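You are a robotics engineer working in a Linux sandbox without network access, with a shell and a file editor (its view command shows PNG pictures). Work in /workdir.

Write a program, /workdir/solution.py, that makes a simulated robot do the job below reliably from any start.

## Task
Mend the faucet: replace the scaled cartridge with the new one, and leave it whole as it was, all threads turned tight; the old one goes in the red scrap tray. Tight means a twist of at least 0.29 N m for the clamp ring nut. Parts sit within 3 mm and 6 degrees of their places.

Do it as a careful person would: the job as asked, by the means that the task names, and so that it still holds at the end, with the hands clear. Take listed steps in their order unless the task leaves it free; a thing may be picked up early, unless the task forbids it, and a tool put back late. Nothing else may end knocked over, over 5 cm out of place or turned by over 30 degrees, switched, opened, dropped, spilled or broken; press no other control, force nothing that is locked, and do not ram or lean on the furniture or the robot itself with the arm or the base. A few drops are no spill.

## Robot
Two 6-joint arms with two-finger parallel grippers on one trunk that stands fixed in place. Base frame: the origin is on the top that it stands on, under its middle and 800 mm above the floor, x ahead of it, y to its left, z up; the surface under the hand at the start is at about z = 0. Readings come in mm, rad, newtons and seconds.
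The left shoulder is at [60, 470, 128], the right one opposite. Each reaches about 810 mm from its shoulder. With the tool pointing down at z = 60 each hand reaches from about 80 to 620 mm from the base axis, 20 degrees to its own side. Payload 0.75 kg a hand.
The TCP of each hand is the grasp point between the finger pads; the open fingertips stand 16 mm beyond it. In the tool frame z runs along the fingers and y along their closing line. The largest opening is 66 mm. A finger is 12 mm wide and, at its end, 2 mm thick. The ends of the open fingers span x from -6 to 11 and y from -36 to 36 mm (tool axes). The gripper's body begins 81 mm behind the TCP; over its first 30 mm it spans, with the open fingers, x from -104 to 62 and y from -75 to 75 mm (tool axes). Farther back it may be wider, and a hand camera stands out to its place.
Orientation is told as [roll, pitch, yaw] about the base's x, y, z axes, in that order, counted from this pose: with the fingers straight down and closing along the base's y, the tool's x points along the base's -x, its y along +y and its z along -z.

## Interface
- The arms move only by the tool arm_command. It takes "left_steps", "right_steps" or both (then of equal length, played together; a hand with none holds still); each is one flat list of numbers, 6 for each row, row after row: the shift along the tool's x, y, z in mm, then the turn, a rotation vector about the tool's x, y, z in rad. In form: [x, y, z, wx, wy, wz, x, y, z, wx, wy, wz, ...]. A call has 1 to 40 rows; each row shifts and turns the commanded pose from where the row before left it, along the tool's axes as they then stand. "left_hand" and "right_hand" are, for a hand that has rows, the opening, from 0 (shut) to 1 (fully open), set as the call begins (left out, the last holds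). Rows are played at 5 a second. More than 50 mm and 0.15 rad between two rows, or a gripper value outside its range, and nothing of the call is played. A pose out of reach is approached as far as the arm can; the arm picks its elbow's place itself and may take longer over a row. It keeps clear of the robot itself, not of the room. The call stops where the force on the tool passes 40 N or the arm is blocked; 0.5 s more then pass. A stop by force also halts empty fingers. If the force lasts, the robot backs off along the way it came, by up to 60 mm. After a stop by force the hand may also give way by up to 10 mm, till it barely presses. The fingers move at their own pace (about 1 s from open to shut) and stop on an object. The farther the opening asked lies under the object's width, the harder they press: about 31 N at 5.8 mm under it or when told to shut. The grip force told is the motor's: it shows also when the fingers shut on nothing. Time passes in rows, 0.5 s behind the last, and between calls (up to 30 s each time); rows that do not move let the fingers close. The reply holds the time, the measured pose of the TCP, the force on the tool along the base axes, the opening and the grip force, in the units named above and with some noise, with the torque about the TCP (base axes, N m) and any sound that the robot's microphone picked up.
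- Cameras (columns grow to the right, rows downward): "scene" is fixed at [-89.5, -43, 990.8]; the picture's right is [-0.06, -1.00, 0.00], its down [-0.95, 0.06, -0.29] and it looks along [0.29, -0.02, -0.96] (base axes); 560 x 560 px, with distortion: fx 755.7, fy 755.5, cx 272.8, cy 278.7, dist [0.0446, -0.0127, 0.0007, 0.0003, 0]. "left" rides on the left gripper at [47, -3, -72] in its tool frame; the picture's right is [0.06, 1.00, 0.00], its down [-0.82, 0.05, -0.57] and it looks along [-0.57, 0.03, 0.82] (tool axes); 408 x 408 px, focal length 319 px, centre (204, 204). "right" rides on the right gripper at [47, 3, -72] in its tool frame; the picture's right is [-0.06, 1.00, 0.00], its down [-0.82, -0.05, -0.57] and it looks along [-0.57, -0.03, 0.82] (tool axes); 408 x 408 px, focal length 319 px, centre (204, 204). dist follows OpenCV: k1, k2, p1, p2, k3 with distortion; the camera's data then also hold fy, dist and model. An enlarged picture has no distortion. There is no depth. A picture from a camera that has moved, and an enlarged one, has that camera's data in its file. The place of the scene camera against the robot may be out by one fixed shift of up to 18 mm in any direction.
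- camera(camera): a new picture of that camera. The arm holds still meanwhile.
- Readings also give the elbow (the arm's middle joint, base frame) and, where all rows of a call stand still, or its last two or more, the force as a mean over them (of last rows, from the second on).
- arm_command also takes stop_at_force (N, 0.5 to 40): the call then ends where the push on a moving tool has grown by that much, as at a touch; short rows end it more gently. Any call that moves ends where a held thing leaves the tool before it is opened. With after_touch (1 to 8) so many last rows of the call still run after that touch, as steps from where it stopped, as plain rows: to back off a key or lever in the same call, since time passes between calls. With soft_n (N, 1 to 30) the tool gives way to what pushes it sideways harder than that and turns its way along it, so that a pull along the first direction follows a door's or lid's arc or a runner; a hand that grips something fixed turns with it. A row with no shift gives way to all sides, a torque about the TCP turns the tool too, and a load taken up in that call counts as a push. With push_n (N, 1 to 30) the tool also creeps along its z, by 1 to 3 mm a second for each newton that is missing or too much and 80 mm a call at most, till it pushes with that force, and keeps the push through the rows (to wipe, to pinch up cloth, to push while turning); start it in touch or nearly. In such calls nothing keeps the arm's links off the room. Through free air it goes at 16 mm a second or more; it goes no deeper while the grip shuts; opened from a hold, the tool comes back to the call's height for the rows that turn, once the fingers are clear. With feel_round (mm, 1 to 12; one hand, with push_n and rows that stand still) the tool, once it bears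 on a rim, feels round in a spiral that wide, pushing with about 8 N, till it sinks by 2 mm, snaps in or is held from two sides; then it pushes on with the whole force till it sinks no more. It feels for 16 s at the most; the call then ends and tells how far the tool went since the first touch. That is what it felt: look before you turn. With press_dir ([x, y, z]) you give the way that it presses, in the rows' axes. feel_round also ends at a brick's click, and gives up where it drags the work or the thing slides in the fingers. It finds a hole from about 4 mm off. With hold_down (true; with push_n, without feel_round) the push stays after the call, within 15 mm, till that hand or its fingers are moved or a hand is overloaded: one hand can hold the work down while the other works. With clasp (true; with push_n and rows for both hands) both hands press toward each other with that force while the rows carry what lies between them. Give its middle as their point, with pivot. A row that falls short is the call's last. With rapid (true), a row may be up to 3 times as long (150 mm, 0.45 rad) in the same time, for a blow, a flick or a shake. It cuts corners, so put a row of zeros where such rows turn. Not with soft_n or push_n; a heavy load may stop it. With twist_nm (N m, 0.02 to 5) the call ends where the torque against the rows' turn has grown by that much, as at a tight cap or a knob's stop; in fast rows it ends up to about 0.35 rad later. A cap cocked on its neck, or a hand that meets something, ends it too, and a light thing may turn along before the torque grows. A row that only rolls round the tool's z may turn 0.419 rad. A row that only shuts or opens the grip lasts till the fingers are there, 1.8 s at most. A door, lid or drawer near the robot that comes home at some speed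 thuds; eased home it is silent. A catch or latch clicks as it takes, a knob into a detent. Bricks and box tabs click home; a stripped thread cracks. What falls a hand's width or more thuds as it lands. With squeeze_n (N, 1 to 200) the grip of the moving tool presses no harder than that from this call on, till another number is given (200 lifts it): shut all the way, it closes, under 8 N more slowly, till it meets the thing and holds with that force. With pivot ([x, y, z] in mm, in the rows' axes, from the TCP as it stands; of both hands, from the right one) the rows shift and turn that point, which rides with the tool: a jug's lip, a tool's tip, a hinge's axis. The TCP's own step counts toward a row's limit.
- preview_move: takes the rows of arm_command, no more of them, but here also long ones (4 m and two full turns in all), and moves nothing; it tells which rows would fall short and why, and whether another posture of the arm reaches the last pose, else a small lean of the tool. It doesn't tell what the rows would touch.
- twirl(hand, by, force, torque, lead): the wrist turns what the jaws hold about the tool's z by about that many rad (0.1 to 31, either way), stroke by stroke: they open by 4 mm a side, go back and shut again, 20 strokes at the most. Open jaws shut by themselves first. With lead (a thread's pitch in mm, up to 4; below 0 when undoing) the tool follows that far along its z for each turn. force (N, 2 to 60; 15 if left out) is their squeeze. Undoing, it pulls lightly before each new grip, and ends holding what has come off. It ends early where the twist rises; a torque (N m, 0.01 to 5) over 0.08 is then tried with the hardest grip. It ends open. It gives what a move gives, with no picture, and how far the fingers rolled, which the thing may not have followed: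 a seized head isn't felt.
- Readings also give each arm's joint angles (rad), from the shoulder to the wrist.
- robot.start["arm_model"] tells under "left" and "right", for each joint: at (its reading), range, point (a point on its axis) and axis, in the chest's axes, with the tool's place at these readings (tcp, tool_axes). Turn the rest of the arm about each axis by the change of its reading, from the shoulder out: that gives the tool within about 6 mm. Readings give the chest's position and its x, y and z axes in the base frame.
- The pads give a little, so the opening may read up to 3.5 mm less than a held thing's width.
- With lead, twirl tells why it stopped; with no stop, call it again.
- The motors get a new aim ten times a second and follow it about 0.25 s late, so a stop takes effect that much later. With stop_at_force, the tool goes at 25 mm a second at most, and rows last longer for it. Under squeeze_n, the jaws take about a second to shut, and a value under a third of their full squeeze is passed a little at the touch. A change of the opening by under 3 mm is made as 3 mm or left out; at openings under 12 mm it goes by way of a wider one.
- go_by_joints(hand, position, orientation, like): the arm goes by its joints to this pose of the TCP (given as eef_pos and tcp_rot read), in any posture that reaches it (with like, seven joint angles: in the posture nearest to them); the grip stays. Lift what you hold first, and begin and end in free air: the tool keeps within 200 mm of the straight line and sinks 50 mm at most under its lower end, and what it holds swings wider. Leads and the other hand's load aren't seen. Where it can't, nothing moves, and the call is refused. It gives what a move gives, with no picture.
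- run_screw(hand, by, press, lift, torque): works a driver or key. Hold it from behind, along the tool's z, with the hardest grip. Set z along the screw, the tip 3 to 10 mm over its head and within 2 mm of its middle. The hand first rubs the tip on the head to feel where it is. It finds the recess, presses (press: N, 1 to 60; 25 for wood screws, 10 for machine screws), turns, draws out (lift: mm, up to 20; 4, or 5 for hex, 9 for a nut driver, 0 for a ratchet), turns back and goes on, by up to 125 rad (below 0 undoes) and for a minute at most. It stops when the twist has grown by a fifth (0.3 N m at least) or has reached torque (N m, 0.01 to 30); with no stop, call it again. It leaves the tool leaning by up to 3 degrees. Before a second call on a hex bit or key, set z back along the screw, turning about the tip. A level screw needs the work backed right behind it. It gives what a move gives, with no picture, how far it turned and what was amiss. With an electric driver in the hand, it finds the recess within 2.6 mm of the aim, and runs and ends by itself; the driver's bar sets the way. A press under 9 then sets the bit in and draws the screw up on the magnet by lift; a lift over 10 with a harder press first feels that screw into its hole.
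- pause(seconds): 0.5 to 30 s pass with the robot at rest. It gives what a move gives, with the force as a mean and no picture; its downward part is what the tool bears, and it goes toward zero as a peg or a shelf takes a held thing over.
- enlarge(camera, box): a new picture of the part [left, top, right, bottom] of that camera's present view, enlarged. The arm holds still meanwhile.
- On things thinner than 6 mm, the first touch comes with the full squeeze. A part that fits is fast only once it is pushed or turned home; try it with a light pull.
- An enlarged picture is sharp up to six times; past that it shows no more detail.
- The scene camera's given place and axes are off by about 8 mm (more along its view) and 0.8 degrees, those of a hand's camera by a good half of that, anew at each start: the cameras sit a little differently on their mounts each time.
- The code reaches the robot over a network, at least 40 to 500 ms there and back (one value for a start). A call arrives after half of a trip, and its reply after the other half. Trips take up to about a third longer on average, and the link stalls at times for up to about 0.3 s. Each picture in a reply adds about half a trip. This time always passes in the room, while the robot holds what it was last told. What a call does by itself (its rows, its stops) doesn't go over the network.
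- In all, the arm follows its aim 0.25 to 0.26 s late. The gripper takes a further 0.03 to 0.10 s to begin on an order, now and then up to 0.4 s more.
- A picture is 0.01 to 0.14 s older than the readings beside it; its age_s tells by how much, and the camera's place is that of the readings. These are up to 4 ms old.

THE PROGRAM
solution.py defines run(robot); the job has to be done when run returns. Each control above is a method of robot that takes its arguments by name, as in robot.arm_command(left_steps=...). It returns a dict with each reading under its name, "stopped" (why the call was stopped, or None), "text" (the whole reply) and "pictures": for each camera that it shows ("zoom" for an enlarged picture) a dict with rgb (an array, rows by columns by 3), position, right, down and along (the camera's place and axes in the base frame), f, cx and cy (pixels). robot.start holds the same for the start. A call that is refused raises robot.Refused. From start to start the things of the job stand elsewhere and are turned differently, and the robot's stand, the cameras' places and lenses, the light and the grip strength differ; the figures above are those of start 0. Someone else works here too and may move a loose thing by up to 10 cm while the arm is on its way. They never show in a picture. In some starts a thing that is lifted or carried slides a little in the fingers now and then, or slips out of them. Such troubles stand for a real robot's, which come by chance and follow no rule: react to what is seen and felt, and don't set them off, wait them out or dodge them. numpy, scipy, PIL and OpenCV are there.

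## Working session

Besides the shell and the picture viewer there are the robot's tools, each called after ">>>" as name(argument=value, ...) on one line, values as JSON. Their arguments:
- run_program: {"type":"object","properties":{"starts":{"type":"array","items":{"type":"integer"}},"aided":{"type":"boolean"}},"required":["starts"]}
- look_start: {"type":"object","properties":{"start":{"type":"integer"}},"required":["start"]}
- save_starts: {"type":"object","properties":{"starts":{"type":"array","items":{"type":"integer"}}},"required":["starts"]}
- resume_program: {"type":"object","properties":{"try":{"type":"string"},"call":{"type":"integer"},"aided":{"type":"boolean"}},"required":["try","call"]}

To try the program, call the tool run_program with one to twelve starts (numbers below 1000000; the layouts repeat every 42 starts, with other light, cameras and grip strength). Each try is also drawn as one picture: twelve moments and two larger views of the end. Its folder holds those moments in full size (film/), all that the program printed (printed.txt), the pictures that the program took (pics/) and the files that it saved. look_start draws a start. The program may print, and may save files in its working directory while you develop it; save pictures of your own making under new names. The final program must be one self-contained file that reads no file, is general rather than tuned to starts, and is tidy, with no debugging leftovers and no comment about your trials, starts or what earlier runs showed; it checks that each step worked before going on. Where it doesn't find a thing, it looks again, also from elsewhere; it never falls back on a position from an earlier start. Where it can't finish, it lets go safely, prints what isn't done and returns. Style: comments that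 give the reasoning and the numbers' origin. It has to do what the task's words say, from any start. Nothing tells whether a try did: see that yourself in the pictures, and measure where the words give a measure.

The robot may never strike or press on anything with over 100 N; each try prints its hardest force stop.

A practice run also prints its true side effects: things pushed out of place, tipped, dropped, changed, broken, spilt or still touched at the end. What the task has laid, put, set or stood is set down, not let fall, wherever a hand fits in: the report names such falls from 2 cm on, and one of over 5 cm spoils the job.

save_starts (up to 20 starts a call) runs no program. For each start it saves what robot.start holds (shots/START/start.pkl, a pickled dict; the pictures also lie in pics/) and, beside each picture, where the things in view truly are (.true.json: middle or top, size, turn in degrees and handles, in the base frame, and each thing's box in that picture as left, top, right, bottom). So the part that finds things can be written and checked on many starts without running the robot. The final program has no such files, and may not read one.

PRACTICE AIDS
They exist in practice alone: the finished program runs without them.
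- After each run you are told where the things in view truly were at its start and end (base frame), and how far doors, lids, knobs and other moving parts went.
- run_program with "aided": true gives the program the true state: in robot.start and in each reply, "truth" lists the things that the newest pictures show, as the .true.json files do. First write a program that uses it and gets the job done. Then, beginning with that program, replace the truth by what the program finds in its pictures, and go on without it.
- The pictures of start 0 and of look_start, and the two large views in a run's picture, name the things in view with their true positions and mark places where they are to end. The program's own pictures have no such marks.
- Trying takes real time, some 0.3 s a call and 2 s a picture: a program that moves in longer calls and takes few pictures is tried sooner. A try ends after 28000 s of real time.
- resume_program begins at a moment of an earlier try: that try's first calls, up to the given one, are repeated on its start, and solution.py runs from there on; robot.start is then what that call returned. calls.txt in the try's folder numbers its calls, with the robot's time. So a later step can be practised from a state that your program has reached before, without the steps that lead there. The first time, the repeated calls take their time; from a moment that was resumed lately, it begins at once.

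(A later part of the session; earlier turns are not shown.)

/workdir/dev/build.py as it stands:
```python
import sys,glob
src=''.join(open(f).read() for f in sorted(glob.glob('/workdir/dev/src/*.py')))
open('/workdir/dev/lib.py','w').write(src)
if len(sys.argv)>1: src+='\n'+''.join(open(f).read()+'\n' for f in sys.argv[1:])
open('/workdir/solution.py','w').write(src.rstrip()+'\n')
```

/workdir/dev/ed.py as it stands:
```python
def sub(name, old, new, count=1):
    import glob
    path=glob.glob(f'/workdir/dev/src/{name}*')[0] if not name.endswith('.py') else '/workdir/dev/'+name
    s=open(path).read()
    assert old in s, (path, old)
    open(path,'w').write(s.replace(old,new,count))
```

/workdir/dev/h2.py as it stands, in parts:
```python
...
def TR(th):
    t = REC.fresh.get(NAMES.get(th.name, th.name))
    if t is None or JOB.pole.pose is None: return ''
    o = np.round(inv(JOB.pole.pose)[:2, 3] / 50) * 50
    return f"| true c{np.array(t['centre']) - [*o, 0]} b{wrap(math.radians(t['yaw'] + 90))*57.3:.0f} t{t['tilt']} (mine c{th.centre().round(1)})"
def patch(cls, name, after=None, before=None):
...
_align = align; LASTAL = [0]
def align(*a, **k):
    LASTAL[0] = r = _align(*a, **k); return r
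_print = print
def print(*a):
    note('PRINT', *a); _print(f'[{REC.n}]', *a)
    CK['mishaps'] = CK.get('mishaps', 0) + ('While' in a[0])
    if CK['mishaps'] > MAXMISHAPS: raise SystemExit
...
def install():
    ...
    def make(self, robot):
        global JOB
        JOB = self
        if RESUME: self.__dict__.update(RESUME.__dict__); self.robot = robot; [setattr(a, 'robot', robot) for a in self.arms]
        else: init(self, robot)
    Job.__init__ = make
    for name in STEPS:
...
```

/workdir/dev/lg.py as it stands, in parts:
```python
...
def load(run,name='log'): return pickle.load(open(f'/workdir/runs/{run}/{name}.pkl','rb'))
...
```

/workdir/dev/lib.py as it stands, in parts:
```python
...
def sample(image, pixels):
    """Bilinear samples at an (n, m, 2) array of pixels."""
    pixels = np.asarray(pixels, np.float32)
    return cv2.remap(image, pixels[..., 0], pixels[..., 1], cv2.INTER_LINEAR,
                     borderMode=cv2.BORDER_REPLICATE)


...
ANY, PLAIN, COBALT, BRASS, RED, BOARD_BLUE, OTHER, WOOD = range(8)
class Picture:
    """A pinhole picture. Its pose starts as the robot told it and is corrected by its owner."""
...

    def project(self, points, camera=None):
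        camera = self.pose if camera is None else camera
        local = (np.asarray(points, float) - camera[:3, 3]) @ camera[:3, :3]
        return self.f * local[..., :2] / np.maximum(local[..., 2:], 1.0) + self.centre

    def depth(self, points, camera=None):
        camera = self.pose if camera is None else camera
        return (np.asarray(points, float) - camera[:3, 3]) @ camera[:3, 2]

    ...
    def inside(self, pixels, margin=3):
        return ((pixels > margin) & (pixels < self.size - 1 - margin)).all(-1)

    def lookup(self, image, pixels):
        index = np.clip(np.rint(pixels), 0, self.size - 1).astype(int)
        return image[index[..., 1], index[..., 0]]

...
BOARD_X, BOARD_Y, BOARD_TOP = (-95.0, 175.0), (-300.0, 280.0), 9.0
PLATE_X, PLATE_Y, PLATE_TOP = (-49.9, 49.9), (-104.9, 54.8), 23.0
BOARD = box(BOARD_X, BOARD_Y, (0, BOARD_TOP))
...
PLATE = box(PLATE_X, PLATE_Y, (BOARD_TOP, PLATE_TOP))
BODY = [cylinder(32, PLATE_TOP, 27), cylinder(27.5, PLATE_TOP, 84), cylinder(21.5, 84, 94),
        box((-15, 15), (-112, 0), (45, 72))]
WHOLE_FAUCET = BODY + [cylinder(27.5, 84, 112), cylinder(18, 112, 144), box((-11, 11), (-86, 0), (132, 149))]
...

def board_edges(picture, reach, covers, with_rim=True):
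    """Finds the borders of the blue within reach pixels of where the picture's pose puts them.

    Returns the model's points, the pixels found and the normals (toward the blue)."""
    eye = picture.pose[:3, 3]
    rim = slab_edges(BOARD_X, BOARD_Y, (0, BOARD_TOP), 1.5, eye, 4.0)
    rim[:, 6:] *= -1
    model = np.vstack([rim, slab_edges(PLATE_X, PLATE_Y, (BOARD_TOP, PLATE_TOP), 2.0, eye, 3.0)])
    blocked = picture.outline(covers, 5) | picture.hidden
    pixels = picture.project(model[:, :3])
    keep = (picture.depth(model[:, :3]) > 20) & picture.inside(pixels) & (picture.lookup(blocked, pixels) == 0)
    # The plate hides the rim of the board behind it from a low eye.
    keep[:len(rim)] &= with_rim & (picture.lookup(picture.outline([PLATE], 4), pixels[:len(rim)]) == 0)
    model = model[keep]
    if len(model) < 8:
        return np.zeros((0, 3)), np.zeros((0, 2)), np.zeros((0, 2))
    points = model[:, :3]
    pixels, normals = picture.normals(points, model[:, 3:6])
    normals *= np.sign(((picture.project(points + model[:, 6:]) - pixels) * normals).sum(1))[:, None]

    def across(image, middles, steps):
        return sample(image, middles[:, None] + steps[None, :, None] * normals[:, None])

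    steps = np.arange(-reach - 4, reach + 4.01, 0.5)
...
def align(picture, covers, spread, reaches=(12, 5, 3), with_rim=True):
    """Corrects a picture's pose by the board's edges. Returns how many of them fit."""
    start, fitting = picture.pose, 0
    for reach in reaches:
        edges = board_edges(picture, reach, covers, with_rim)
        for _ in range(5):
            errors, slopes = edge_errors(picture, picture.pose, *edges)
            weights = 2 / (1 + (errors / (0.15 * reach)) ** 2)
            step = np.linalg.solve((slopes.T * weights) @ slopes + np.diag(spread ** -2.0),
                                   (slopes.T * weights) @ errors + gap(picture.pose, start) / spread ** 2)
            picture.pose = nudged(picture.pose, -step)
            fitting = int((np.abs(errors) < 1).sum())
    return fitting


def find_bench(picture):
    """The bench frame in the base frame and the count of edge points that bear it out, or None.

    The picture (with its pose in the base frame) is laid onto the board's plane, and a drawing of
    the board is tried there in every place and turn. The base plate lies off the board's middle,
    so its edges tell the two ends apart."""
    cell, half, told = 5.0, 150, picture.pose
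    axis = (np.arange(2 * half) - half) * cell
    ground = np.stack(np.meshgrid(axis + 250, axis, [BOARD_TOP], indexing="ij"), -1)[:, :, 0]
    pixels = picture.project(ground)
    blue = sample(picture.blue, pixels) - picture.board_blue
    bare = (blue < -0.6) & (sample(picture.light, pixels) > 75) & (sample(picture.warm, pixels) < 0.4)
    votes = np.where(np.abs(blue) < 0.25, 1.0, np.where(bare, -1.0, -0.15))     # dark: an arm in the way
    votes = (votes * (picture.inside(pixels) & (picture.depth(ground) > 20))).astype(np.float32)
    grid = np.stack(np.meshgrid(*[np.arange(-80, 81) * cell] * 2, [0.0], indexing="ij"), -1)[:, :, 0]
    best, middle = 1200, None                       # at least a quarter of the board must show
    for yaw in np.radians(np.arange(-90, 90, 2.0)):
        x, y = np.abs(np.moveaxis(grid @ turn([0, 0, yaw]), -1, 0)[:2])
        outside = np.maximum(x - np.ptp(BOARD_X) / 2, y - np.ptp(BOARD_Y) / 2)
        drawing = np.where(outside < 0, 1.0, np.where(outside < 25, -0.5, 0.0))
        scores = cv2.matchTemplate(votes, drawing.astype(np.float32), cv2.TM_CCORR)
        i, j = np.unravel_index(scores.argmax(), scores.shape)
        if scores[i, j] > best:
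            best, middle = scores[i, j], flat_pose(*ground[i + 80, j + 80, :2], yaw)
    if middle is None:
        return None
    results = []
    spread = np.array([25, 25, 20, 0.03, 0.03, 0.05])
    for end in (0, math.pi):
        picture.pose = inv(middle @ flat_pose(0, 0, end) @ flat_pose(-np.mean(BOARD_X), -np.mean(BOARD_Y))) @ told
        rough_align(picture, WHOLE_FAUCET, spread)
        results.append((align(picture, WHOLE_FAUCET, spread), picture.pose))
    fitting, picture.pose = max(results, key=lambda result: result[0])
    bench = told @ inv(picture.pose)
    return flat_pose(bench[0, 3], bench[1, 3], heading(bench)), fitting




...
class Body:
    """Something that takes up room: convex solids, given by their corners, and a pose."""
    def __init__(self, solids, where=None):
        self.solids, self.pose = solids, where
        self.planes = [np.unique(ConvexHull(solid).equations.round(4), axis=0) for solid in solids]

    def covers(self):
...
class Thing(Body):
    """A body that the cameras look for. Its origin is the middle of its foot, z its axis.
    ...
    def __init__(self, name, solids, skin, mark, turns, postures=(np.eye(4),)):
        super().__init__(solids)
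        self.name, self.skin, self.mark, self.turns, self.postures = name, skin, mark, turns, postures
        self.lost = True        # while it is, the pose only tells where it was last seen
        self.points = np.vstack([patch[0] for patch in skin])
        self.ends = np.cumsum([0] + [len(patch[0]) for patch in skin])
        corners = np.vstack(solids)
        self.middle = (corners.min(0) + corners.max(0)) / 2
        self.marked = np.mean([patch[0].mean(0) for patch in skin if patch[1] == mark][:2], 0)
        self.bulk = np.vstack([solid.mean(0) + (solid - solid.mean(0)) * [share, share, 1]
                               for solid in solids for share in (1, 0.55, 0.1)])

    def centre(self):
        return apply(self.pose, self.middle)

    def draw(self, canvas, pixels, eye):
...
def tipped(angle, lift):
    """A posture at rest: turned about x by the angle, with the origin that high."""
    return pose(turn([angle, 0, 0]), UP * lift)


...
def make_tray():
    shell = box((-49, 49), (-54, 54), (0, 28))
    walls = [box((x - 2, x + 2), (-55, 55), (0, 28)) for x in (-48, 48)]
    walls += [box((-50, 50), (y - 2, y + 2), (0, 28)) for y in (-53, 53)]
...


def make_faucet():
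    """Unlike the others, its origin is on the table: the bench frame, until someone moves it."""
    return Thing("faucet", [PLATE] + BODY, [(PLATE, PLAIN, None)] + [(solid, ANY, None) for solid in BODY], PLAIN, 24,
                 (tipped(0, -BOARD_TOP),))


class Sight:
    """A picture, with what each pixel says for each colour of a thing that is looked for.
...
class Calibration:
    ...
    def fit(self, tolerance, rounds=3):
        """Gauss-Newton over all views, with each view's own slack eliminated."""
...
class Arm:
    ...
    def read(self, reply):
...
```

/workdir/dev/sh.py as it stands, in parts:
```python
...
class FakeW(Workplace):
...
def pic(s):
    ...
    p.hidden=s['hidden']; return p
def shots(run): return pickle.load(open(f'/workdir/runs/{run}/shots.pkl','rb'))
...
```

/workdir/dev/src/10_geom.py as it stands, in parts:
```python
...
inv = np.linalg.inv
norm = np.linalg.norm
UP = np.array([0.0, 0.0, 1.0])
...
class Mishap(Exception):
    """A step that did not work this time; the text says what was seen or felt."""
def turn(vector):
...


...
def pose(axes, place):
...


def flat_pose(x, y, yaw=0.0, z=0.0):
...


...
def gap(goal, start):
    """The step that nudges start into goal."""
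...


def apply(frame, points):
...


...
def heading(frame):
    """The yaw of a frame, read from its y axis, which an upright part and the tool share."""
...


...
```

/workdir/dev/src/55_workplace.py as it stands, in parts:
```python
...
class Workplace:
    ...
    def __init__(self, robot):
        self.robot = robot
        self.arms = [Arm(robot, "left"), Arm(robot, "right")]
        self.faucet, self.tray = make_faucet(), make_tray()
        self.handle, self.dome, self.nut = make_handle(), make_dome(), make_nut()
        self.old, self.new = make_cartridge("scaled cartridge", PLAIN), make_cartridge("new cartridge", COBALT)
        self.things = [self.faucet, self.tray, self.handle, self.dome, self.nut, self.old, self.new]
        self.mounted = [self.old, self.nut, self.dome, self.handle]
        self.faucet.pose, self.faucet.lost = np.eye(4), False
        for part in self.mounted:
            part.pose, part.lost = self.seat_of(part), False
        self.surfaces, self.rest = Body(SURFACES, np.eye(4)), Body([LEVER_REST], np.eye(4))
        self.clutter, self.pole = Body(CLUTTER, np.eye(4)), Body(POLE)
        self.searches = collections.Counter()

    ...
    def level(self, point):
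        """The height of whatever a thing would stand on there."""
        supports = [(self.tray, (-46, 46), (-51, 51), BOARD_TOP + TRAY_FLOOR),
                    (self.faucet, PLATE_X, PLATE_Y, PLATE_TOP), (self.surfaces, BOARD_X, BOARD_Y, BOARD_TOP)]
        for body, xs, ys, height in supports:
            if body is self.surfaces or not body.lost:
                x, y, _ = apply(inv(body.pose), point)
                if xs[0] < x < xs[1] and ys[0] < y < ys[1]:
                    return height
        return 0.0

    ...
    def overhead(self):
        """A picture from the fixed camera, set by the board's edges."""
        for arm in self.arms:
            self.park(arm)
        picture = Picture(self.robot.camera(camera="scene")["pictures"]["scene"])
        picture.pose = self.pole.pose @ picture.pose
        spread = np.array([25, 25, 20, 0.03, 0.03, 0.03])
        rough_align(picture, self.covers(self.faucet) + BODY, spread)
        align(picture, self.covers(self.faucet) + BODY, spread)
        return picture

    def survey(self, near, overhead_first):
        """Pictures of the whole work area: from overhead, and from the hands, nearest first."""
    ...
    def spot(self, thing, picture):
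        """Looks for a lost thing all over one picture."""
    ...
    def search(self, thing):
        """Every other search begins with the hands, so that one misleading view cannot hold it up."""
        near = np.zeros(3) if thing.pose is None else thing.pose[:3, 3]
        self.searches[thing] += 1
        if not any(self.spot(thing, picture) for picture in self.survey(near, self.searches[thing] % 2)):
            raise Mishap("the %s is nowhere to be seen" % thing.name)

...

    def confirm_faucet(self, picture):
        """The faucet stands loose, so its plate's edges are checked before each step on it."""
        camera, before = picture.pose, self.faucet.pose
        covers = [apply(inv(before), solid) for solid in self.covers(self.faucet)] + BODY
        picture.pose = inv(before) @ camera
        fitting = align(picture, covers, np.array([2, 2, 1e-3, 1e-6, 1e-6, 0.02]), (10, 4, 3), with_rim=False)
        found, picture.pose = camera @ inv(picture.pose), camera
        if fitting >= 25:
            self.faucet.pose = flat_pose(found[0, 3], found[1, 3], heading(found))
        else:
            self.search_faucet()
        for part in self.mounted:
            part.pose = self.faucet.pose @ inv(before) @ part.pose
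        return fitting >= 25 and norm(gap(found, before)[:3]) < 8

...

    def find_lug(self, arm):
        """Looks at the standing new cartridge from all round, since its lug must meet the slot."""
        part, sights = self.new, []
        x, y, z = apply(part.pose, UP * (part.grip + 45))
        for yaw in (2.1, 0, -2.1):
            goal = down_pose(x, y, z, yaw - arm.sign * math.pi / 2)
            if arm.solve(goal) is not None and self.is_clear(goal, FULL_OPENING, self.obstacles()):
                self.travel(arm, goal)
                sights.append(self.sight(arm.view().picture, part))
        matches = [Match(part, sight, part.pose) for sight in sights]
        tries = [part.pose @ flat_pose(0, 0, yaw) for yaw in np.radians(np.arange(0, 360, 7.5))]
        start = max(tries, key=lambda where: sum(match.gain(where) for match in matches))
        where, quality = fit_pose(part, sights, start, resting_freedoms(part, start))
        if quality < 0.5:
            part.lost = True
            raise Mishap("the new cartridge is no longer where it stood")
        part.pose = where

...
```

```bash
cd /workdir/dev; cat ed.py; python3 - <<'E'
from ed import sub
sub('30','''def find_bench(picture):
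    """The bench frame in the base frame and the count of edge points that bear it out, or None.

    The picture (with its pose in the base frame) is laid onto the board's plane, and a drawing of
    the board is tried there in every place and turn. The base plate lies off the board's middle,
    so its edges tell the two ends apart."""
    cell, half, told = 5.0, 150, picture.pose
    axis = (np.arange(2 * half) - half) * cell
    ground = np.stack(np.meshgrid(axis + 250, axis, [BOARD_TOP], indexing="ij"), -1)[:, :, 0]
    pixels = picture.project(ground)
    blue = sample(picture.blue, pixels) - picture.board_blue
    bare = (blue < -0.6) & (sample(picture.light, pixels) > 75) & (sample(picture.warm, pixels) < 0.4)
    votes = np.where(np.abs(blue) < 0.25, 1.0, np.where(bare, -1.0, -0.15))     # dark: an arm in the way
    votes = (votes * (picture.inside(pixels) & (picture.depth(ground) > 20))).astype(np.float32)
    grid = np.stack(np.meshgrid(*[np.arange(-80, 81) * cell] * 2, [0.0], indexing="ij"), -1)[:, :, 0]
    best, middle = 1200, None                       # at least a quarter of the board must show
    for yaw in np.radians(np.arange(-90, 90, 2.0)):
        x, y = np.abs(np.moveaxis(grid @ turn([0, 0, yaw]), -1, 0)[:2])
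        outside = np.maximum(x - np.ptp(BOARD_X) / 2, y - np.ptp(BOARD_Y) / 2)
        drawing = np.where(outside < 0, 1.0, np.where(outside < 25, -0.5, 0.0))
        scores = cv2.matchTemplate(votes, drawing.astype(np.float32), cv2.TM_CCORR)
        i, j = np.unravel_index(scores.argmax(), scores.shape)
        if scores[i, j] > best:
            best, middle = scores[i, j], flat_pose(*ground[i + 80, j + 80, :2], yaw)
    if middle is None:
        return None
    results = []
''','''def find_slab(picture, votes, slab, around, reach):
    """The pose of a flat slab whose middle is within reach of a pose's, or None unless a quarter shows.

    The picture's votes for the slab are laid onto its plane, and a drawing of it is tried there in
    every place and turn. A slab looks the same from both ends; the lesser turn is taken."""
    cell, middle, size = 4.0, slab.mean(0) * [1, 1, 0], np.ptp(slab, axis=0)
    half = int((norm(size) / 2 + 25) / cell)

    def grid(count):
        axis = np.arange(-count, count + 1) * cell
        return np.stack(np.meshgrid(axis, axis, [0.0], indexing="ij"), -1)[:, :, 0]

    places = grid(half + int(reach / cell)) + middle
    ground = apply(around, places + UP * slab[:, 2].max())
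    pixels = picture.project(ground)
    seen = picture.inside(pixels) & (picture.depth(ground) > 20) & (picture.lookup(picture.hidden, pixels) == 0)
    votes = (picture.lookup(votes, pixels) * seen).astype(np.float32)
    best, found = size[0] * size[1] / cell ** 2 / 4, None
    for yaw in np.radians(np.arange(-90, 90, 2.0)):
        outside = (np.abs(grid(half) @ turn([0, 0, yaw])) - size / 2)[..., :2].max(-1)
        drawing = np.where(outside < 0, 1.0, np.where(outside < 25, -0.5, 0.0))
        scores = cv2.matchTemplate(votes, drawing.astype(np.float32), cv2.TM_CCORR)
        i, j = np.unravel_index(scores.argmax(), scores.shape)
        if scores[i, j] > best:
            best, found = scores[i, j], around @ flat_pose(*places[i + half, j + half, :2], yaw) @ flat_pose(*-middle[:2])
    return found


def find_bench(picture):
    """The bench frame in the base frame and the count of edge points that bear it out, or None.

    The picture has its pose in the base frame. The faucet's plate lies off the board's middle, so
    its edges tell the two ends apart."""
    told, blue = picture.pose, picture.blue - picture.board_blue
    bare = (blue < -0.6) & (picture.light > 75) & (picture.warm < 0.4)
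    votes = np.where(np.abs(blue) < 0.25, 1.0, np.where(bare, -1.0, -0.15))     # dark: an arm in the way
    board = find_slab(picture, votes, BOARD, flat_pose(210, 0), 350)
    if board is None:
        return None
    middle, results = flat_pose(np.mean(BOARD_X), np.mean(BOARD_Y)), []
''')
sub('30','''inv(middle @ flat_pose(0, 0, end) @ flat_pose(-np.mean(BOARD_X), -np.mean(BOARD_Y))) @ told''','''inv(board @ middle @ flat_pose(0, 0, end) @ inv(middle)) @ told''')
sub('35','''def make_faucet():
    """Unlike the others, its origin is on the table: the bench frame, until someone moves it."""
    return Thing("faucet", [PLATE] + BODY, [(PLATE, PLAIN, None)] + [(solid, ANY, None) for solid in BODY], PLAIN, 24,
                 (tipped(0, -BOARD_TOP),))


''','')
sub('35','''        self.solids, self.pose = solids, where
''','''        self.solids, self.pose = solids, where
        self.lost = where is None       # while it is, a pose only tells where it was last seen
''')
sub('35','''        self.lost = True        # while it is, the pose only tells where it was last seen
''','')
sub('55','''        self.faucet, self.tray = make_faucet(), make_tray()
''','''        # The faucet's origin is on the table: it is the bench frame, unless someone moves it.
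        self.faucet, self.tray = Body([PLATE] + BODY, np.eye(4)), make_tray()
''')
sub('55','''        self.faucet.pose, self.faucet.lost = np.eye(4), False
''','')
sub('55','''            if body is self.surfaces or not body.lost:
''','''            if not body.lost:
''')
a=open('src/55_workplace.py').read()
i=a.index('    def confirm_faucet'); j=a.index('    def find_lug')
a=a[:i]+'''    def move_faucet(self, where):
        for part in self.mounted:
            part.pose = where @ inv(self.faucet.pose) @ part.pose
        self.faucet.pose = where

    def fit_faucet(self, picture):
        """Corrects the faucet's pose by its plate's edges. Returns whether enough of them fit."""
        camera, before = picture.pose, self.faucet.pose
        covers = [apply(inv(before), solid) for solid in self.covers(self.faucet)] + BODY
        picture.pose = inv(before) @ camera
        fitting = align(picture, covers, np.array([2, 2, 1e-3, 1e-6, 1e-6, 0.02]), (10, 4, 3), with_rim=False)
        found, picture.pose = camera @ inv(picture.pose), camera
        if fitting >= 25:
            self.move_faucet(flat_pose(found[0, 3], found[1, 3], heading(found)))
        return fitting >= 25

    def confirm_faucet(self, picture):
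        """The faucet stands loose, so it is checked before each step on it. Returns whether it stayed."""
        before = self.faucet.pose
        if self.fit_faucet(picture):
            return norm(gap(self.faucet.pose, before)[:3]) < 8
        for picture in self.survey(before[:3, 3], True):
            votes = np.where(picture.blue > picture.board_blue - 0.28, -1.0, picture.light < 110)    # dark grey
            found = find_slab(picture, votes, PLATE, before, 130)
            if found is not None:
                self.move_faucet(found)
                if self.fit_faucet(picture):
                    return False
                self.move_faucet(before)
        raise Mishap("the faucet is nowhere to be seen")

'''+a[j:]
open('src/55_workplace.py','w').write(a)
sub('55','''        align(picture, self.covers(self.faucet) + BODY, spread)
        return picture
''','''        align(picture, self.covers(self.faucet) + BODY, spread)
        picture.hide_robot()
        return picture
''')
sub('20','''    def project(self, points, camera=None):''','''    def hide_robot(self):
        """The robot's own head and arms are dark, and reach in from the picture's border."""
        dark = (self.light < 0.3 * np.percentile(self.light, 90)) & (self.blue < self.board_blue - 0.15)
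        labels = cv2.connectedComponents(np.pad(dark, 1, constant_values=True).astype(np.uint8))[1]
        robot = cv2.morphologyEx((labels == labels[0, 0]).astype(np.uint8), cv2.MORPH_CLOSE, np.ones((21, 21), np.uint8))
        self.hidden = cv2.dilate(robot, np.ones((9, 9), np.uint8))[1:-1, 1:-1]

    def project(self, points, camera=None):''')
sub('55','''        """Every other search begins with the hands, so that one misleading view cannot hold it up."""
        near = np.zeros(3) if thing.pose is None else thing.pose[:3, 3]
        self.searches[thing] += 1
        if not any(self.spot(thing, picture) for picture in self.survey(near, self.searches[thing] % 2)):
''','''        """Every other search begins overhead, so that one misleading view cannot hold it up."""
        near = np.zeros(3) if thing.pose is None else thing.pose[:3, 3]
        self.searches[thing] += 1
        if not any(self.spot(thing, picture) for picture in self.survey(near, self.searches[thing] % 2 == 0)):
''')
E
cd ..; python3 dev/build.py; cd dev; cat > t11.py <<'E'
from t10 import *
import glob,time
ims=[]
for f in sorted(glob.glob('../shots/*/start.pkl'),key=lambda f:int(f.split('/')[2]))[:42]:
    st=pickle.load(open(f,'rb')); p=Picture(st['pictures']['scene']); t=time.time(); r=find_bench(p)
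    print(f.split('/')[2], r and (r[0][:2,3].round(),round(heading(r[0])*57.3),r[1]), round(time.time()-t,1),end=' | ')
E
python3 t11.py
```

```text
def sub(name, old, new, count=1):
    import glob
    path=glob.glob(f'/workdir/dev/src/{name}*')[0] if not name.endswith('.py') else '/workdir/dev/'+name
    s=open(path).read()
    assert old in s, (path, old)
    open(path,'w').write(s.replace(old,new,count))
0 (array([203.,   6.]), 0, 510) 0.5 | 1 (array([218.,  46.]), -1, 432) 0.5 | 2 (array([205.,  53.]), 0, 437) 0.5 | 3 (array([211.,  46.]), 0, 509) 0.5 | 4 (array([201., -14.]), 0, 510) 0.5 | 5 (array([270.,  -5.]), 1, 420) 0.5 | 6 (array([251.,   2.]), 0, 437) 0.5 | 7 (array([248.,  18.]), 0, 460) 0.5 | 8 (array([198.,  30.]), 0, 449) 0.5 | 9 (array([249.,  64.]), 0, 460) 0.5 | 10 (array([215.,  59.]), 1, 338) 0.5 | 11 (array([263., 107.]), 0, 407) 0.5 | 12 (array([198.,  77.]), 0, 393) 0.5 | 13 (array([174.,  48.]), 1, 436) 0.5 | 14 (array([205.,  64.]), 0, 359) 0.5 | 15 (array([265., 100.]), 0, 496) 0.5 | 16 (array([265.,   5.]), 0, 410) 0.5 | 17 (array([253., 102.]), 0, 480) 0.5 | 18 (array([205.,  39.]), 0, 470) 0.5 | 19 (array([196.,  55.]), 0, 386) 0.5 | 20 (array([249.,  59.]), 0, 397) 0.5 | 21 (array([199.,  40.]), -1, 479) 0.5 | 22 (array([178.,  35.]), 0, 474) 0.5 | 23 (array([202.,  10.]), 0, 356) 0.5 | 24 (array([181.,  47.]), -1, 397) 0.4 | 25 (array([212.,  -0.]), 0, 486) 0.4 | 26 (array([247., 115.]), 0, 359) 0.5 | 27 (array([248.,  56.]), 0, 391) 0.5 | 28 (array([200.,  -2.]), 0, 381) 0.4 | 29 (array([239.,  52.]), 0, 411) 0.4 | 30 (array([265., -44.]), 0, 371) 0.5 | 31 (array([257., 115.]), 1, 341) 0.9 | 32 (array([194.,  40.]), -1, 483) 0.7 | 33 (array([193., -54.]), -1, 512) 0.7 | 34 (array([241., -41.]), -1, 386) 0.8 | 35 (array([223., -48.]), 1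, 296) 0.7 | 36 (array([256.,  63.]), 0, 392) 0.8 | 37 (array([199.,  59.]), 0, 375) 0.8 | 38 (array([250., 118.]), 1, 385) 0.8 | 39 (array([227.,  42.]), 0, 414) 0.8 | 40 (array([265., -53.]), 1, 460) 0.8 | 41 (array([254.,  11.]), 0, 452) 0.8 | 
```

```bash
cd /workdir/dev; python3 - <<'E'
from t10 import *
rng=np.random.default_rng(0); ims=[]
for r in ('029_start3','029_start30','029_start21','029_start0'):
    S=shots(r); seen=set()
    for s in [s for s in S if s['n']==40][:1]+[s for s in S if s['tag']=='faucet'][::3]:
        p=pic(s); W=FakeW(s); W.mounted=[t for t in W.things[2:] if t.pose is not None and norm(t.pose[:2,3])<8]
        if s['n']==40:
            p.hide_robot(); im=draw(p,gain=1.2); im[p.hidden>0]=im[p.hidden>0]//2+np.array([0,100,0],np.uint8); ims.append(cv2.resize(im,(480,480)))
        out=[]
        for k in range(4):
            a=rng.uniform(0,6.28); d=rng.uniform(15,100); off=flat_pose(d*math.cos(a),d*math.sin(a),rng.uniform(-.4,.4)*(k%2)) if k else flat_pose(0,rng.choice([-1,1])*d)
            W.move_faucet(off); W.survey=lambda *a:[p]
            try: ok=W.confirm_faucet(p); out.append(f"{ok} {W.faucet.pose[:2,3].round(1)} {heading(W.faucet.pose)*57.3:.1f}")
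            except Mishap: out.append('nowhere')
        print(r,s['n'],out)
grid(ims,4)
E
```

```text
Traceback (most recent call last):
  File "<stdin>", line 6, in <module>
  File "/workdir/dev/sh.py", line 14, in __init__
    for t in s.things: t.pose,t.lost=shot['things'][t.name]
                                                    ^^^^^^
AttributeError: 'Body' object has no attribute 'name'
```

View /workdir/dev/a.png

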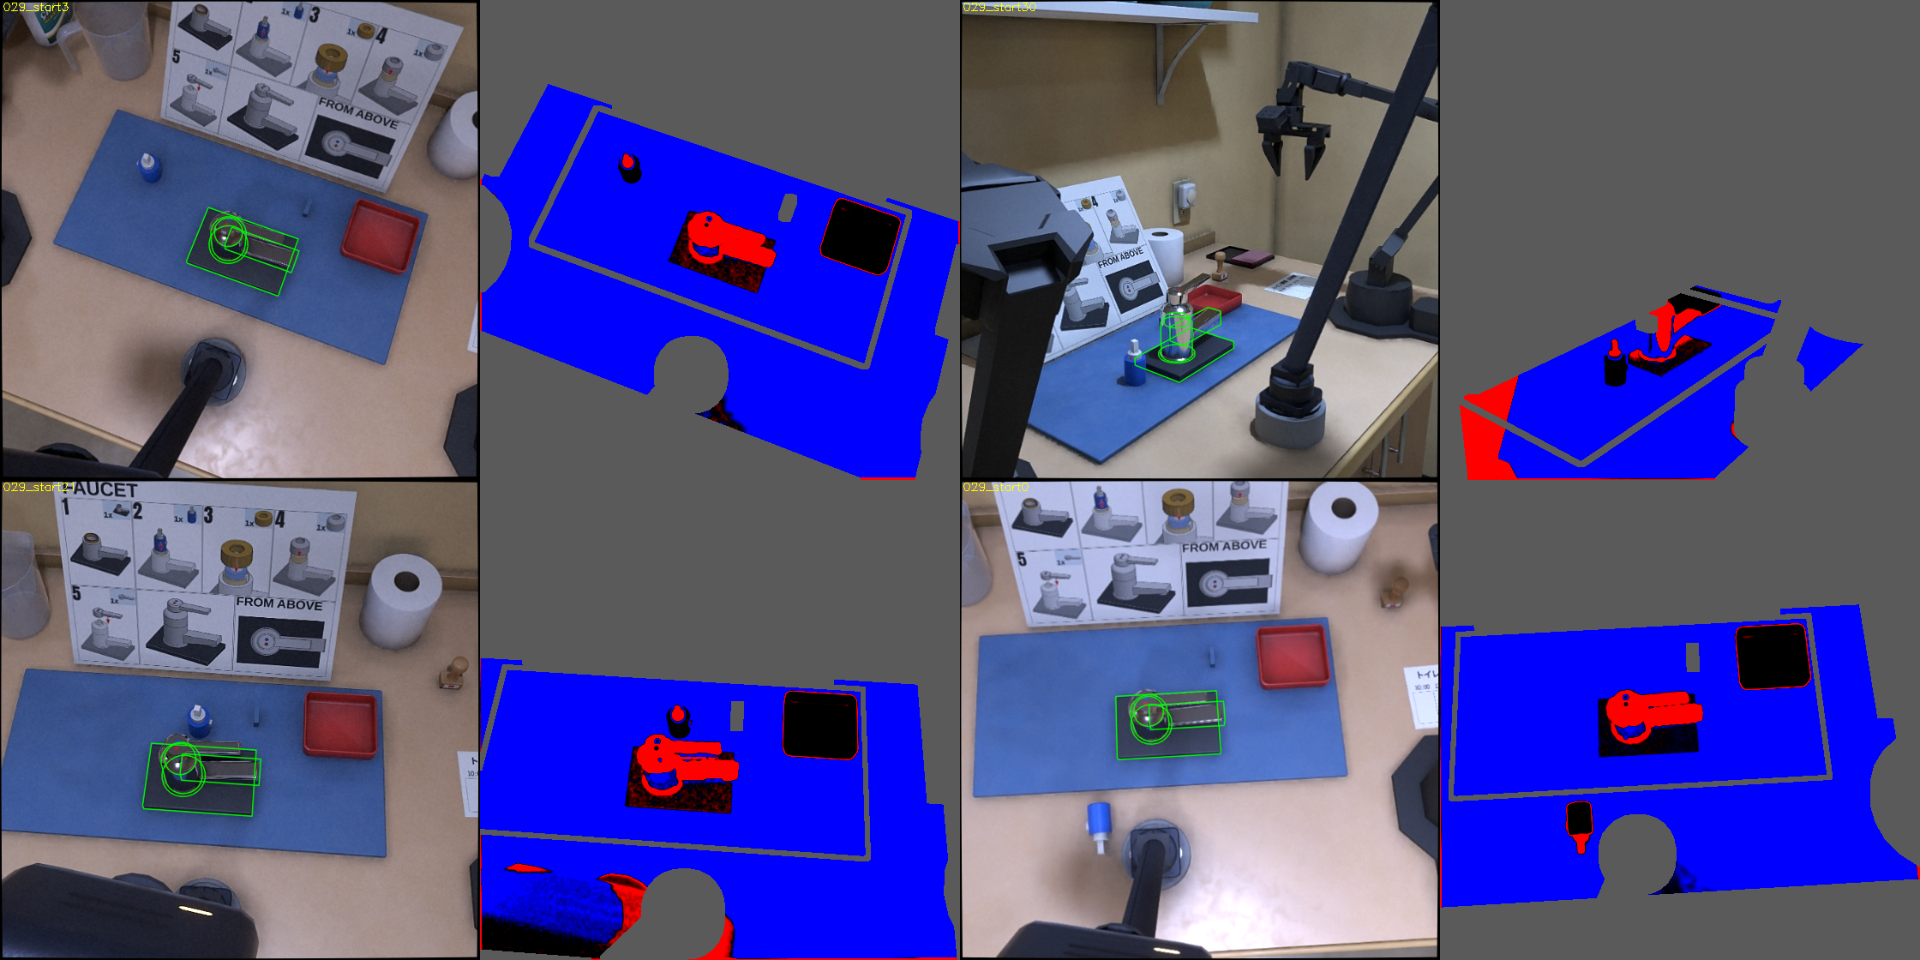

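```bash
cd /workdir/dev; python3 - <<'E'
from ed import sub
sub('sh.py',"        for t in s.things: t.pose","        s.faucet.name='faucet'\n        for t in s.things: t.pose")
sub('h2.py',"        else: init(self, robot)\n","        else: init(self, robot); self.faucet.name = 'faucet'; self.faucet.middle = np.array([0, -25., 50])\n")
sub('h2.py',"(mine c{th.centre().round(1)})","(mine c{apply(th.pose, th.middle).round(1)})")
E
cat > t12.py <<'E'
from t10 import *
rng=np.random.default_rng(0); ims=[]
for r in ('029_start3','029_start30','029_start21','029_start0'):
    S=shots(r); seen=set()
    for s in [s for s in S if s['n']==40][:1]+[s for s in S if s['tag']=='faucet'][::3]:
        p=pic(s); W=FakeW(s); W.mounted=[t for t in W.things[2:] if t.pose is not None and norm(t.pose[:2,3])<8]
        if s['n']==40:
            p.hide_robot(); im=draw(p,gain=1.2); im[p.hidden>0]=im[p.hidden>0]//2+np.array([0,100,0],np.uint8); ims.append(cv2.resize(im,(480,480)))
        out=[]
        for k in range(4):
            a=rng.uniform(0,6.28); d=rng.uniform(15,100); off=flat_pose(d*math.cos(a),d*math.sin(a),rng.uniform(-.4,.4)*(k%2)) if k else flat_pose(0,rng.choice([-1,1])*d)
            W.move_faucet(off); W.survey=lambda *a:[p]
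            try: ok=W.confirm_faucet(p); out.append(f"{ok} {W.faucet.pose[:2,3].round(1)} {heading(W.faucet.pose)*57.3:.1f}")
            except Mishap: out.append('nowhere')
        print(r,s['n'],out)
grid(ims,4)
E
python3 t12.py
```

```text
029_start3 40 ['True [  0.3 -42.3] -0.5', 'False [0.3 0.1] -0.2', 'False [0.2 0. ] -0.0', 'False [0.1 0. ] 0.2']
029_start3 42 ['True [  0.1 -17.9] -0.0', 'False [ 0.1 -0.2] 0.0', 'False [  0.1 -14.4] -0.0', 'False [ 0.1 -0.1] -0.0']
029_start3 158 ['True [-0.4 67.3] 0.2', 'nowhere', 'False [-0.2 16.5] 0.2', 'False [-0.2 16.1] 0.3']
029_start3 255 ['True [ -0.4 -56.2] 0.2', 'False [-0.6  0.9] 0.2', 'False [-0.6  0.9] 0.2', 'False [-0.6  0.9] 0.2']
029_start30 40 ['True [ -0.6 -67.4] -0.0', 'False [-0.7  0.9] 0.3', 'False [ -0.3 -15.4] -0.6', 'False [-0.5  0.8] -0.1']
029_start30 47 ['True [  0.3 -19.4] -0.1', 'False [ 0.3 20.4] 0.1', 'False [ 0.3 20.5] 0.1', 'False [ 0.4 17.1] 0.0']
029_start30 169 ['True [-0.2 68.5] 0.3', 'False [ 0.2 -0.5] 0.3', 'False [ 0.2 -0.5] 0.3', 'False [ 0.2 -0.5] 0.3']
029_start30 256 ['True [-0. 60.] -0.0', 'False [-0.1 14. ] -0.0', 'False [-0.1 11.8] -0.0', 'False [-0.1 14.4] -0.0']
029_start21 40 ['False [ 0.4 -0.1] 0.0', 'False [ 0.4 -0.1] -0.1', 'False [ 0.3 -0.1] 0.1', 'False [ 0.6 -0.2] -0.9']
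029_start21 42 ['True [ 0.2 60.8] -0.2', 'False [  0.1 -23.8] -0.0', 'True [ -0.  -66.8] 0.3', 'True [ -0.3 -15.3] 0.7']
029_start21 160 ['False [-0.3 18. ] 0.1', 'False [-0.4 19.4] 0.4', 'False [-0.3 17.3] 0.1', 'False [-0.3 13.6] 0.2']
029_start21 258 ['True [ -0.5 -25.6] 0.1', 'False [-0.6  0.2] 0.0', 'False [-0.6  0.3] 0.0', 'False [-0.6  0.3] -0.0']
029_start0 40 ['True [  0.4 -47.5] -0.1', 'False [ 0.6 -0. ] -0.6', 'False [ 0.4 -0. ] -0.0', 'False [ 0.2 -0. ] 0.3']
029_start0 42 ['True [ 0.4 46. ] -0.1', 'False [ 0.3 11.7] -0.1', 'False [ 0.4 17. ] -0.1', 'False [ 0.3 13.8] 0.0']
029_start0 167 ['False [-0.2  0.3] 0.1', 'False [-0.2  0.3] 0.1', 'False [-0.2  0.3] 0.1', 'False [-0.2  0.3] 0.1']
```

```bash
cd /workdir/dev; python3 - <<'E'
from ed import sub
sub('30','''def board_edges(picture, reach, covers, with_rim=True):
    """Finds the borders of the blue within reach pixels of where the picture's pose puts them.

    Returns the model's points, the pixels found and the normals (toward the blue)."""
    eye = picture.pose[:3, 3]
''','''def edges_in_view(picture, covers, with_rim):
    """The edges of the plate and the board's rim that a picture should show, and what blocks it."""
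    eye = picture.pose[:3, 3]
''')
sub('30','''    model = model[keep]
    if len(model) < 8:
''','''    return model[keep], blocked


def board_edges(picture, reach, covers, with_rim=True):
    """Finds the borders of the blue within reach pixels of where the picture's pose puts them.

    Returns the model's points, the pixels found and the normals (toward the blue)."""
    model, blocked = edges_in_view(picture, covers, with_rim)
    if len(model) < 8:
''')
sub('30','''    """Corrects a picture's pose by the board's edges. Returns how many of them fit."""
    start, fitting = picture.pose, 0
''','''    """Corrects a picture's pose by the board's edges. Returns those of their points that fit."""
    start = picture.pose
''')
sub('30','''            fitting = int((np.abs(errors) < 1).sum())
    return fitting
''','''    return edges[0][np.abs(errors) < 1]
''')
sub('30','''results.append((align(picture, WHOLE_FAUCET, spread), picture.pose))''','''results.append((len(align(picture, WHOLE_FAUCET, spread)), picture.pose))''')
sub('55','''    def fit_faucet(self, picture):
''','''    def fit_faucet(self, picture, reaches=(10, 4, 3)):
''')
sub('55','''1e-6, 1e-6, 0.02]), (10, 4, 3), with_rim=False)
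        found, picture.pose = camera @ inv(picture.pose), camera
        if fitting >= 25:
            self.move_faucet(flat_pose(found[0, 3], found[1, 3], heading(found)))
        return fitting >= 25
''','''1e-6, 1e-6, 0.02]), reaches, with_rim=False)
        # The long edges would still fit after a shift along them; the ends tell.
        ends, in_view = ((np.abs(points[:, 0]) < 46).sum() for points in (fitting, edges_in_view(picture, covers, False)[0]))
        found, picture.pose = camera @ inv(picture.pose), camera
        if len(fitting) < 25 or ends < 0.3 * in_view - 2:
            return False
        self.move_faucet(flat_pose(found[0, 3], found[1, 3], heading(found)))
        return True
''')
sub('55','''                if self.fit_faucet(picture):
                    return False''','''                if self.fit_faucet(picture, (30, 15, 6, 3)):
                    return False''')
sub('h2.py',"LASTAL[0] = r = _align(*a, **k); return r","r = _align(*a, **k); LASTAL[0] = (len(r), int((np.abs(r[:, 0]) < 46).sum())); return r")
E
cd ..; python3 dev/build.py; cd dev; python3 t12.py; python3 - <<'E'
from t10 import *
import lib
for r in ('029_start3','029_start30','029_start21','029_start0'):
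    out=[]
    for s in [s for s in shots(r) if s['tag']=='faucet']:
        p=pic(s); W=FakeW(s); covers=W.covers(W.faucet)+BODY
        f=align(p, covers, np.array([2, 2, 1e-3, 1e-6, 1e-6, 0.02]), (10,4,3), with_rim=False); e=edges_in_view(p,covers,False)[0]
        out.append(f"{len(f)}/{len(e)} {(abs(f[:,0])<46).sum()}/{(abs(e[:,0])<46).sum()}")
    print(r,out)
E
```

```text
029_start3 40 ['False [0.2 0. ] 0.1', 'False [0.3 0. ] -0.2', 'False [0.2 0. ] -0.0', 'False [0.1 0. ] 0.2']
029_start3 42 ['False [ 0.1 -0.3] 0.0', 'False [ 0.1 -0.2] 0.0', 'False [ 0.1 -0.3] 0.0', 'False [ 0.1 -0.1] -0.0']
029_start3 158 ['True [-0.4 67.3] 0.2', 'nowhere', 'False [-0.2  3.2] 0.3', 'False [-0.2  2.6] 0.4']
029_start3 255 ['False [-0.6  0.9] 0.2', 'False [-0.6  0.9] 0.2', 'False [-0.6  0.9] 0.2', 'False [-0.6  0.9] 0.2']
029_start30 40 ['nowhere', 'nowhere', 'False [ -0.3 -15.4] -0.6', 'nowhere']
029_start30 47 ['False [ 0.3 20.6] 0.1', 'False [ 0.3 20.4] 0.1', 'False [ 0.3 20.5] 0.1', 'False [ 0.4 17.1] 0.0']
029_start30 169 ['True [-0.2 68.5] 0.3', 'False [ 0.2 -0.5] 0.3', 'False [ 0.2 -0.5] 0.3', 'False [ 0.2 -0.5] 0.3']
029_start30 256 ['True [-0. 60.] -0.0', 'False [-0.1 -0.6] -0.0', 'False [-0.1 -0.6] 0.0', 'False [-0.1 -0.6] -0.0']
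029_start21 40 ['False [ 0.4 -0.1] 0.0', 'False [ 0.4 -0.1] -0.1', 'False [ 0.3 -0.1] 0.1', 'False [ 0.6 -0.2] -0.9']
029_start21 42 ['False [0.1 0.2] -0.1', 'False [ 0.1 -0.2] -0.1', 'False [0.1 0.2] -0.1', 'False [ 0.1 -0.1] -0.1']
029_start21 160 ['False [-0.3  4.5] 0.2', 'False [-0.3 11.1] 0.4', 'False [-0.3  3. ] 0.2', 'False [-0.3  1.3] 0.3']
029_start21 258 ['False [-0.6  0.3] 0.0', 'False [-0.6  0.2] 0.1', 'False [-0.6  0.3] 0.0', 'False [-0.6  0.3] -0.0']
029_start0 40 ['False [ 0.4 -0. ] -0.1', 'False [ 0.6 -0. ] -0.6', 'False [ 0.4 -0. ] -0.0', 'False [ 0.2 -0. ] 0.3']
029_start0 42 ['True [ 0.4 46. ] -0.1', 'False [ 0.3 11.7] -0.1', 'False [ 0.4 17. ] -0.1', 'False [0.4 2.4] 0.1']
029_start0 167 ['False [-0.2  0.3] 0.1', 'False [-0.2  0.3] 0.1', 'False [-0.2  0.3] 0.1', 'False [-0.2  0.3] 0.1']
029_start3 ['98/99 14/14', '64/65 13/14', '72/72 14/14', '52/52 6/6', '58/59 37/37', '43/43 0/0', '74/74 15/15', '53/53 10/10', '44/44 0/0']
029_start30 ['59/59 5/5', '43/43 7/7', '50/51 34/35', '75/75 21/21', '37/40 15/16', '52/52 29/29', '48/48 8/8', '30/30 0/0', '35/38 0/0']
029_start21 ['88/89 14/14', '57/57 10/10', '64/65 12/12', '50/51 6/6', '55/55 0/0', '47/47 10/10', '62/62 10/10', '37/37 4/4', '30/33 0/0']
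029_start0 ['59/59 5/5', '63/64 14/15', '67/67 12/12', '76/76 20/20']
```

View /workdir/dev/a.png

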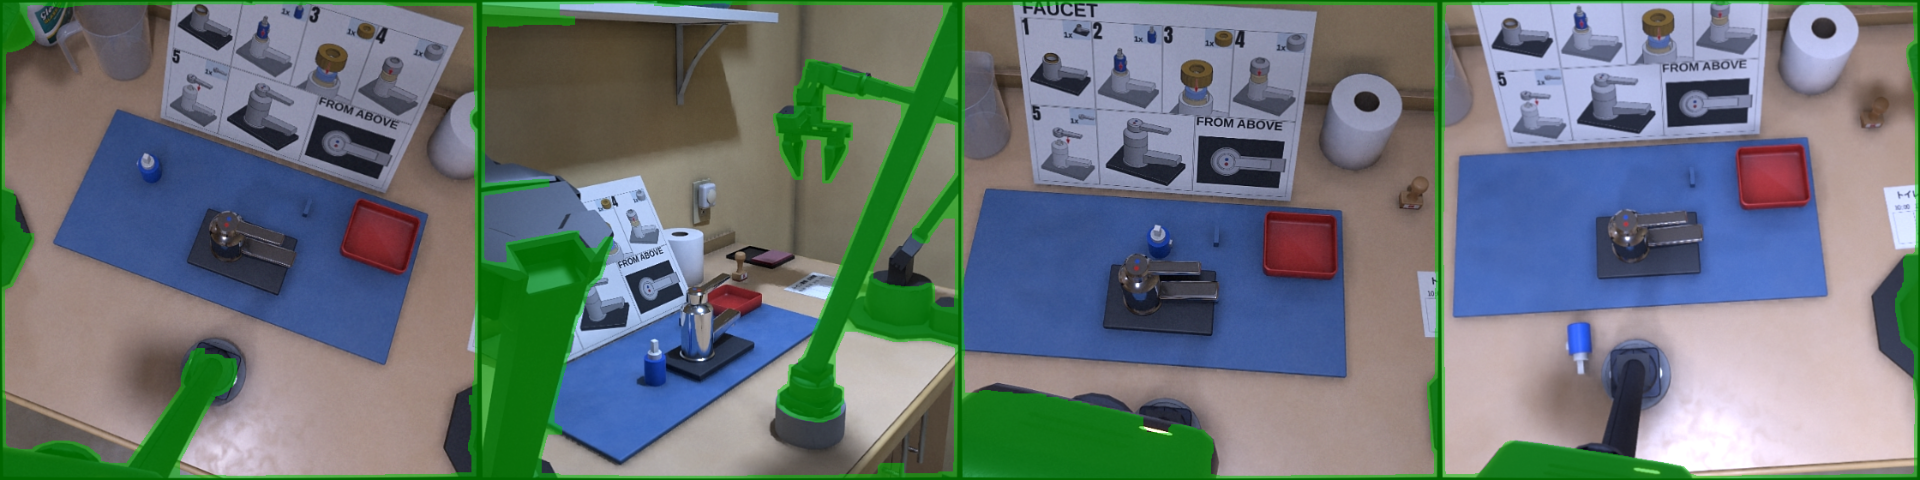

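```bash
cd /workdir/dev; python3 - <<'E'
from ed import sub
sub('55','''        # The long edges would still fit after a shift along them; the ends tell.
        ends, in_view = ((np.abs(points[:, 0]) < 46).sum() for points in (fitting, edges_in_view(picture, covers, False)[0]))
        found, picture.pose = camera @ inv(picture.pose), camera
        if len(fitting) < 25 or ends < 0.3 * in_view - 2:
            return False
''','''        in_view = edges_in_view(picture, covers, with_rim=False)[0]
        found, picture.pose = camera @ inv(picture.pose), camera
        # The long edges would still fit after a shift along them, so the ends are counted apart.
        ends = [(np.abs(points[:, 0]) < PLATE_X[1] - 4).sum() for points in (fitting, in_view)]
        if len(fitting) < max(15, 0.65 * len(in_view)) or ends[0] < 0.3 * ends[1] - 1:
            return False
''')
E
cd ..; python3 dev/build.py; cd dev; cat dry.py; time python3 dry.py 0 15
```

```text
"""Kinematic dry run of the whole job: perfect arms and perception."""
import sys,pickle,json,time; sys.path.insert(0,'/workdir/dev')
import lib
from lib import *
np.set_printoptions(precision=0,suppress=True,linewidth=200)
class Refused(Exception): pass
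class R:
    Refused=Refused
def layout(s):
    d={}
    for cam in ('scene','left','right'):
        for t in json.load(open(f'/workdir/shots/{s}/pics/000_{cam}.true.json'))['things']: d.setdefault(t['name'],t)
    f=np.array(d['dome cover']['centre'][:2]); n=d['new cartridge']
    c=np.array(n['centre'])-[*f,0]; yaw=math.radians(n['yaw']+90)
    return f,c,yaw,n['tilt']
def dry(s,verbose=False,mover=None):
    f,c,yaw,tilt=layout(s); r=R(); r.start=pickle.load(open(f'/workdir/shots/{s}/start.pkl','rb'))
    out=[]; rows=[0]
    def play(a,aims,**k):
        for aim in aims:
            rows[0]+=int(max(norm(gap(a.chain.forward(aim),a.chain.forward(a.aim))[:3])/42,abs(aim-a.aim).max()/.135))+1; a.aim=aim
        rows[0]+=3
        a.q=a.aim.copy(); a.parked=False; a.twist=0.15
        h=k.get(a.side+'_hand')
        if h is not None: a.opening=h*66 if h else a.expect
        if a.load is not None: a.load.pose=a.tool()@a.grasp
    def jump(a,T): a.q=a.aim=a.chain.inverse(T,a.q)
    def slide(a,goal,most,stride=4,until=None):
        down=goal[2,3]<a.tool()[2,3]
        if down: goal=shifted(goal,z=7); a.sounds='snap'
        a.move(goal); return not down
    class V: picture=None
    Arm.play,Arm.jump,Arm.slide,Arm.lag,Arm.view,Arm.wait=play,jump,slide,(lambda a,q,w:0*q),(lambda a,c=():V),(lambda a:a)
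    Arm.give=lambda a,f:0.0
    J=Job(r); J.nut_rise=J.nut_yaw=J.nut_turned=0.
    def set_up():
        for a in J.arms: J.park(a); a.model=Calibration(a.chain,a.mount,flat_pose(*f))
        J.pole.pose=inv(flat_pose(*f))
        for a in J.arms:
            for x,y,z,yw in VIEWPOINTS:
                J.travel(a,first(g for g in (down_pose(x,a.sign*(y+d),z,a.sign*(yw-math.pi/2)) for d in range(0,400,20)) if a.solve(g,None,SPARE) is not None))
        J.tray.pose,J.tray.lost=flat_pose(100,-230,0,9),False
        if tilt>45:
            T=flat_pose(0,0,yaw+math.pi/2+math.pi/2*0)@J.new.postures[1]
            T=flat_pose(0,0,yaw+math.pi/2*0+math.pi/2*1)@J.new.postures[1]
            T=shifted(T,*(c-apply(T,J.new.middle))[:2])
        else: T=flat_pose(*c[:2],yaw,9)
        J.new.pose,J.new.lost=T,False
    def confirm(t,p):
        if mover and mover.get(t.name) is not None and t not in J.mounted and not J.holder(t) and moved.get(t.name):
            t.pose=mover.pop(t.name)(J,t); return False
        moved[t.name]=True
        return True
    moved={'new cartridge':True,'scrap tray':True}
    J.overhead=lambda:[J.park(a) for a in J.arms]; J.confirm=confirm; J.confirm_faucet=lambda p:True; J.confirm_grasp=lambda a,p:None
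    def lug(a): J.new.pose=J.new.pose.copy()
    J.find_lug=lug
    take=J.take
    def take2(part,plan):
        plan.arm.expect=plan.width; T=part.pose@plan.grasp; G=plan.target@plan.grasp
        out.append(f"{part.name.split()[0]}:{plan.arm.side[0]}{180-tilt_of(T)*57.3:.0f}/{180-tilt_of(G)*57.3:.0f}{plan.target[:2,3]}{'L'*lies(plan.target)}")
        return take(part,plan)
    J.take=take2
    tn=J.turn_nut
    def tn2(a,ang,lift=0):
        g=tn(a,ang,lift)
        if J.nut_turned>19: a.twist=0.7
        a.wait=lambda:a
        return g
    J.turn_nut=tn2
    steps=[set_up,J.ready_spare]+[lambda p=p:J.lay_aside(p) for p in (J.handle,J.dome,J.nut)]+[J.scrap,lambda:J.put_on(J.new),lambda:J.put_on(J.nut),J.tighten,lambda:J.put_on(J.dome),lambda:J.put_on(J.handle),J.finish]
    t=time.time(); lib.print=lambda *a:None
    try:
        for i,st in enumerate(steps): st()
        res='ok'
    except Mishap as e: res=f'FAIL {i} {e}'
    print(s,f,res,f'{time.time()-t:.0f}s sim {rows[0]/5:.0f}',' '.join(out) if verbose or res!='ok' else '',flush=True)
    return J
if __name__=='__main__':
    for s in sys.argv[1:]: dry(int(s),True)
0 [200.   0.] ok 10s sim 593 new:l-0/-0[ 38. 158.]L new:l45/45[ -3. 132.] handle:r-0/-0[110. -30.] dome:l-0/-0[128.  83.] clamp:l-0/-0[ 84. 179.] scaled:r-0/-0[ 100. -230.] new:l-0/-0[0. 0.] clamp:l-0/-0[0. 0.] clamp:l-0/-0[0. 0.] dome:l-0/-0[0. 0.] handle:r-0/-0[0. 0.]
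15 [250. 100.] ok 6s sim 507 handle:l-0/-0[110. -30.] dome:l-0/-0[128.  63.] clamp:l-0/-0[  4. 139.] scaled:r24/24[ 100. -230.] new:l-0/-0[0. 0.] clamp:l-0/-0[0. 0.] clamp:l-0/-0[0. 0.] dome:l-0/-0[0. 0.] handle:l-0/-0[0. 0.]
real	0m16.649s
user	0m17.848s
sys	0m0.075s
```

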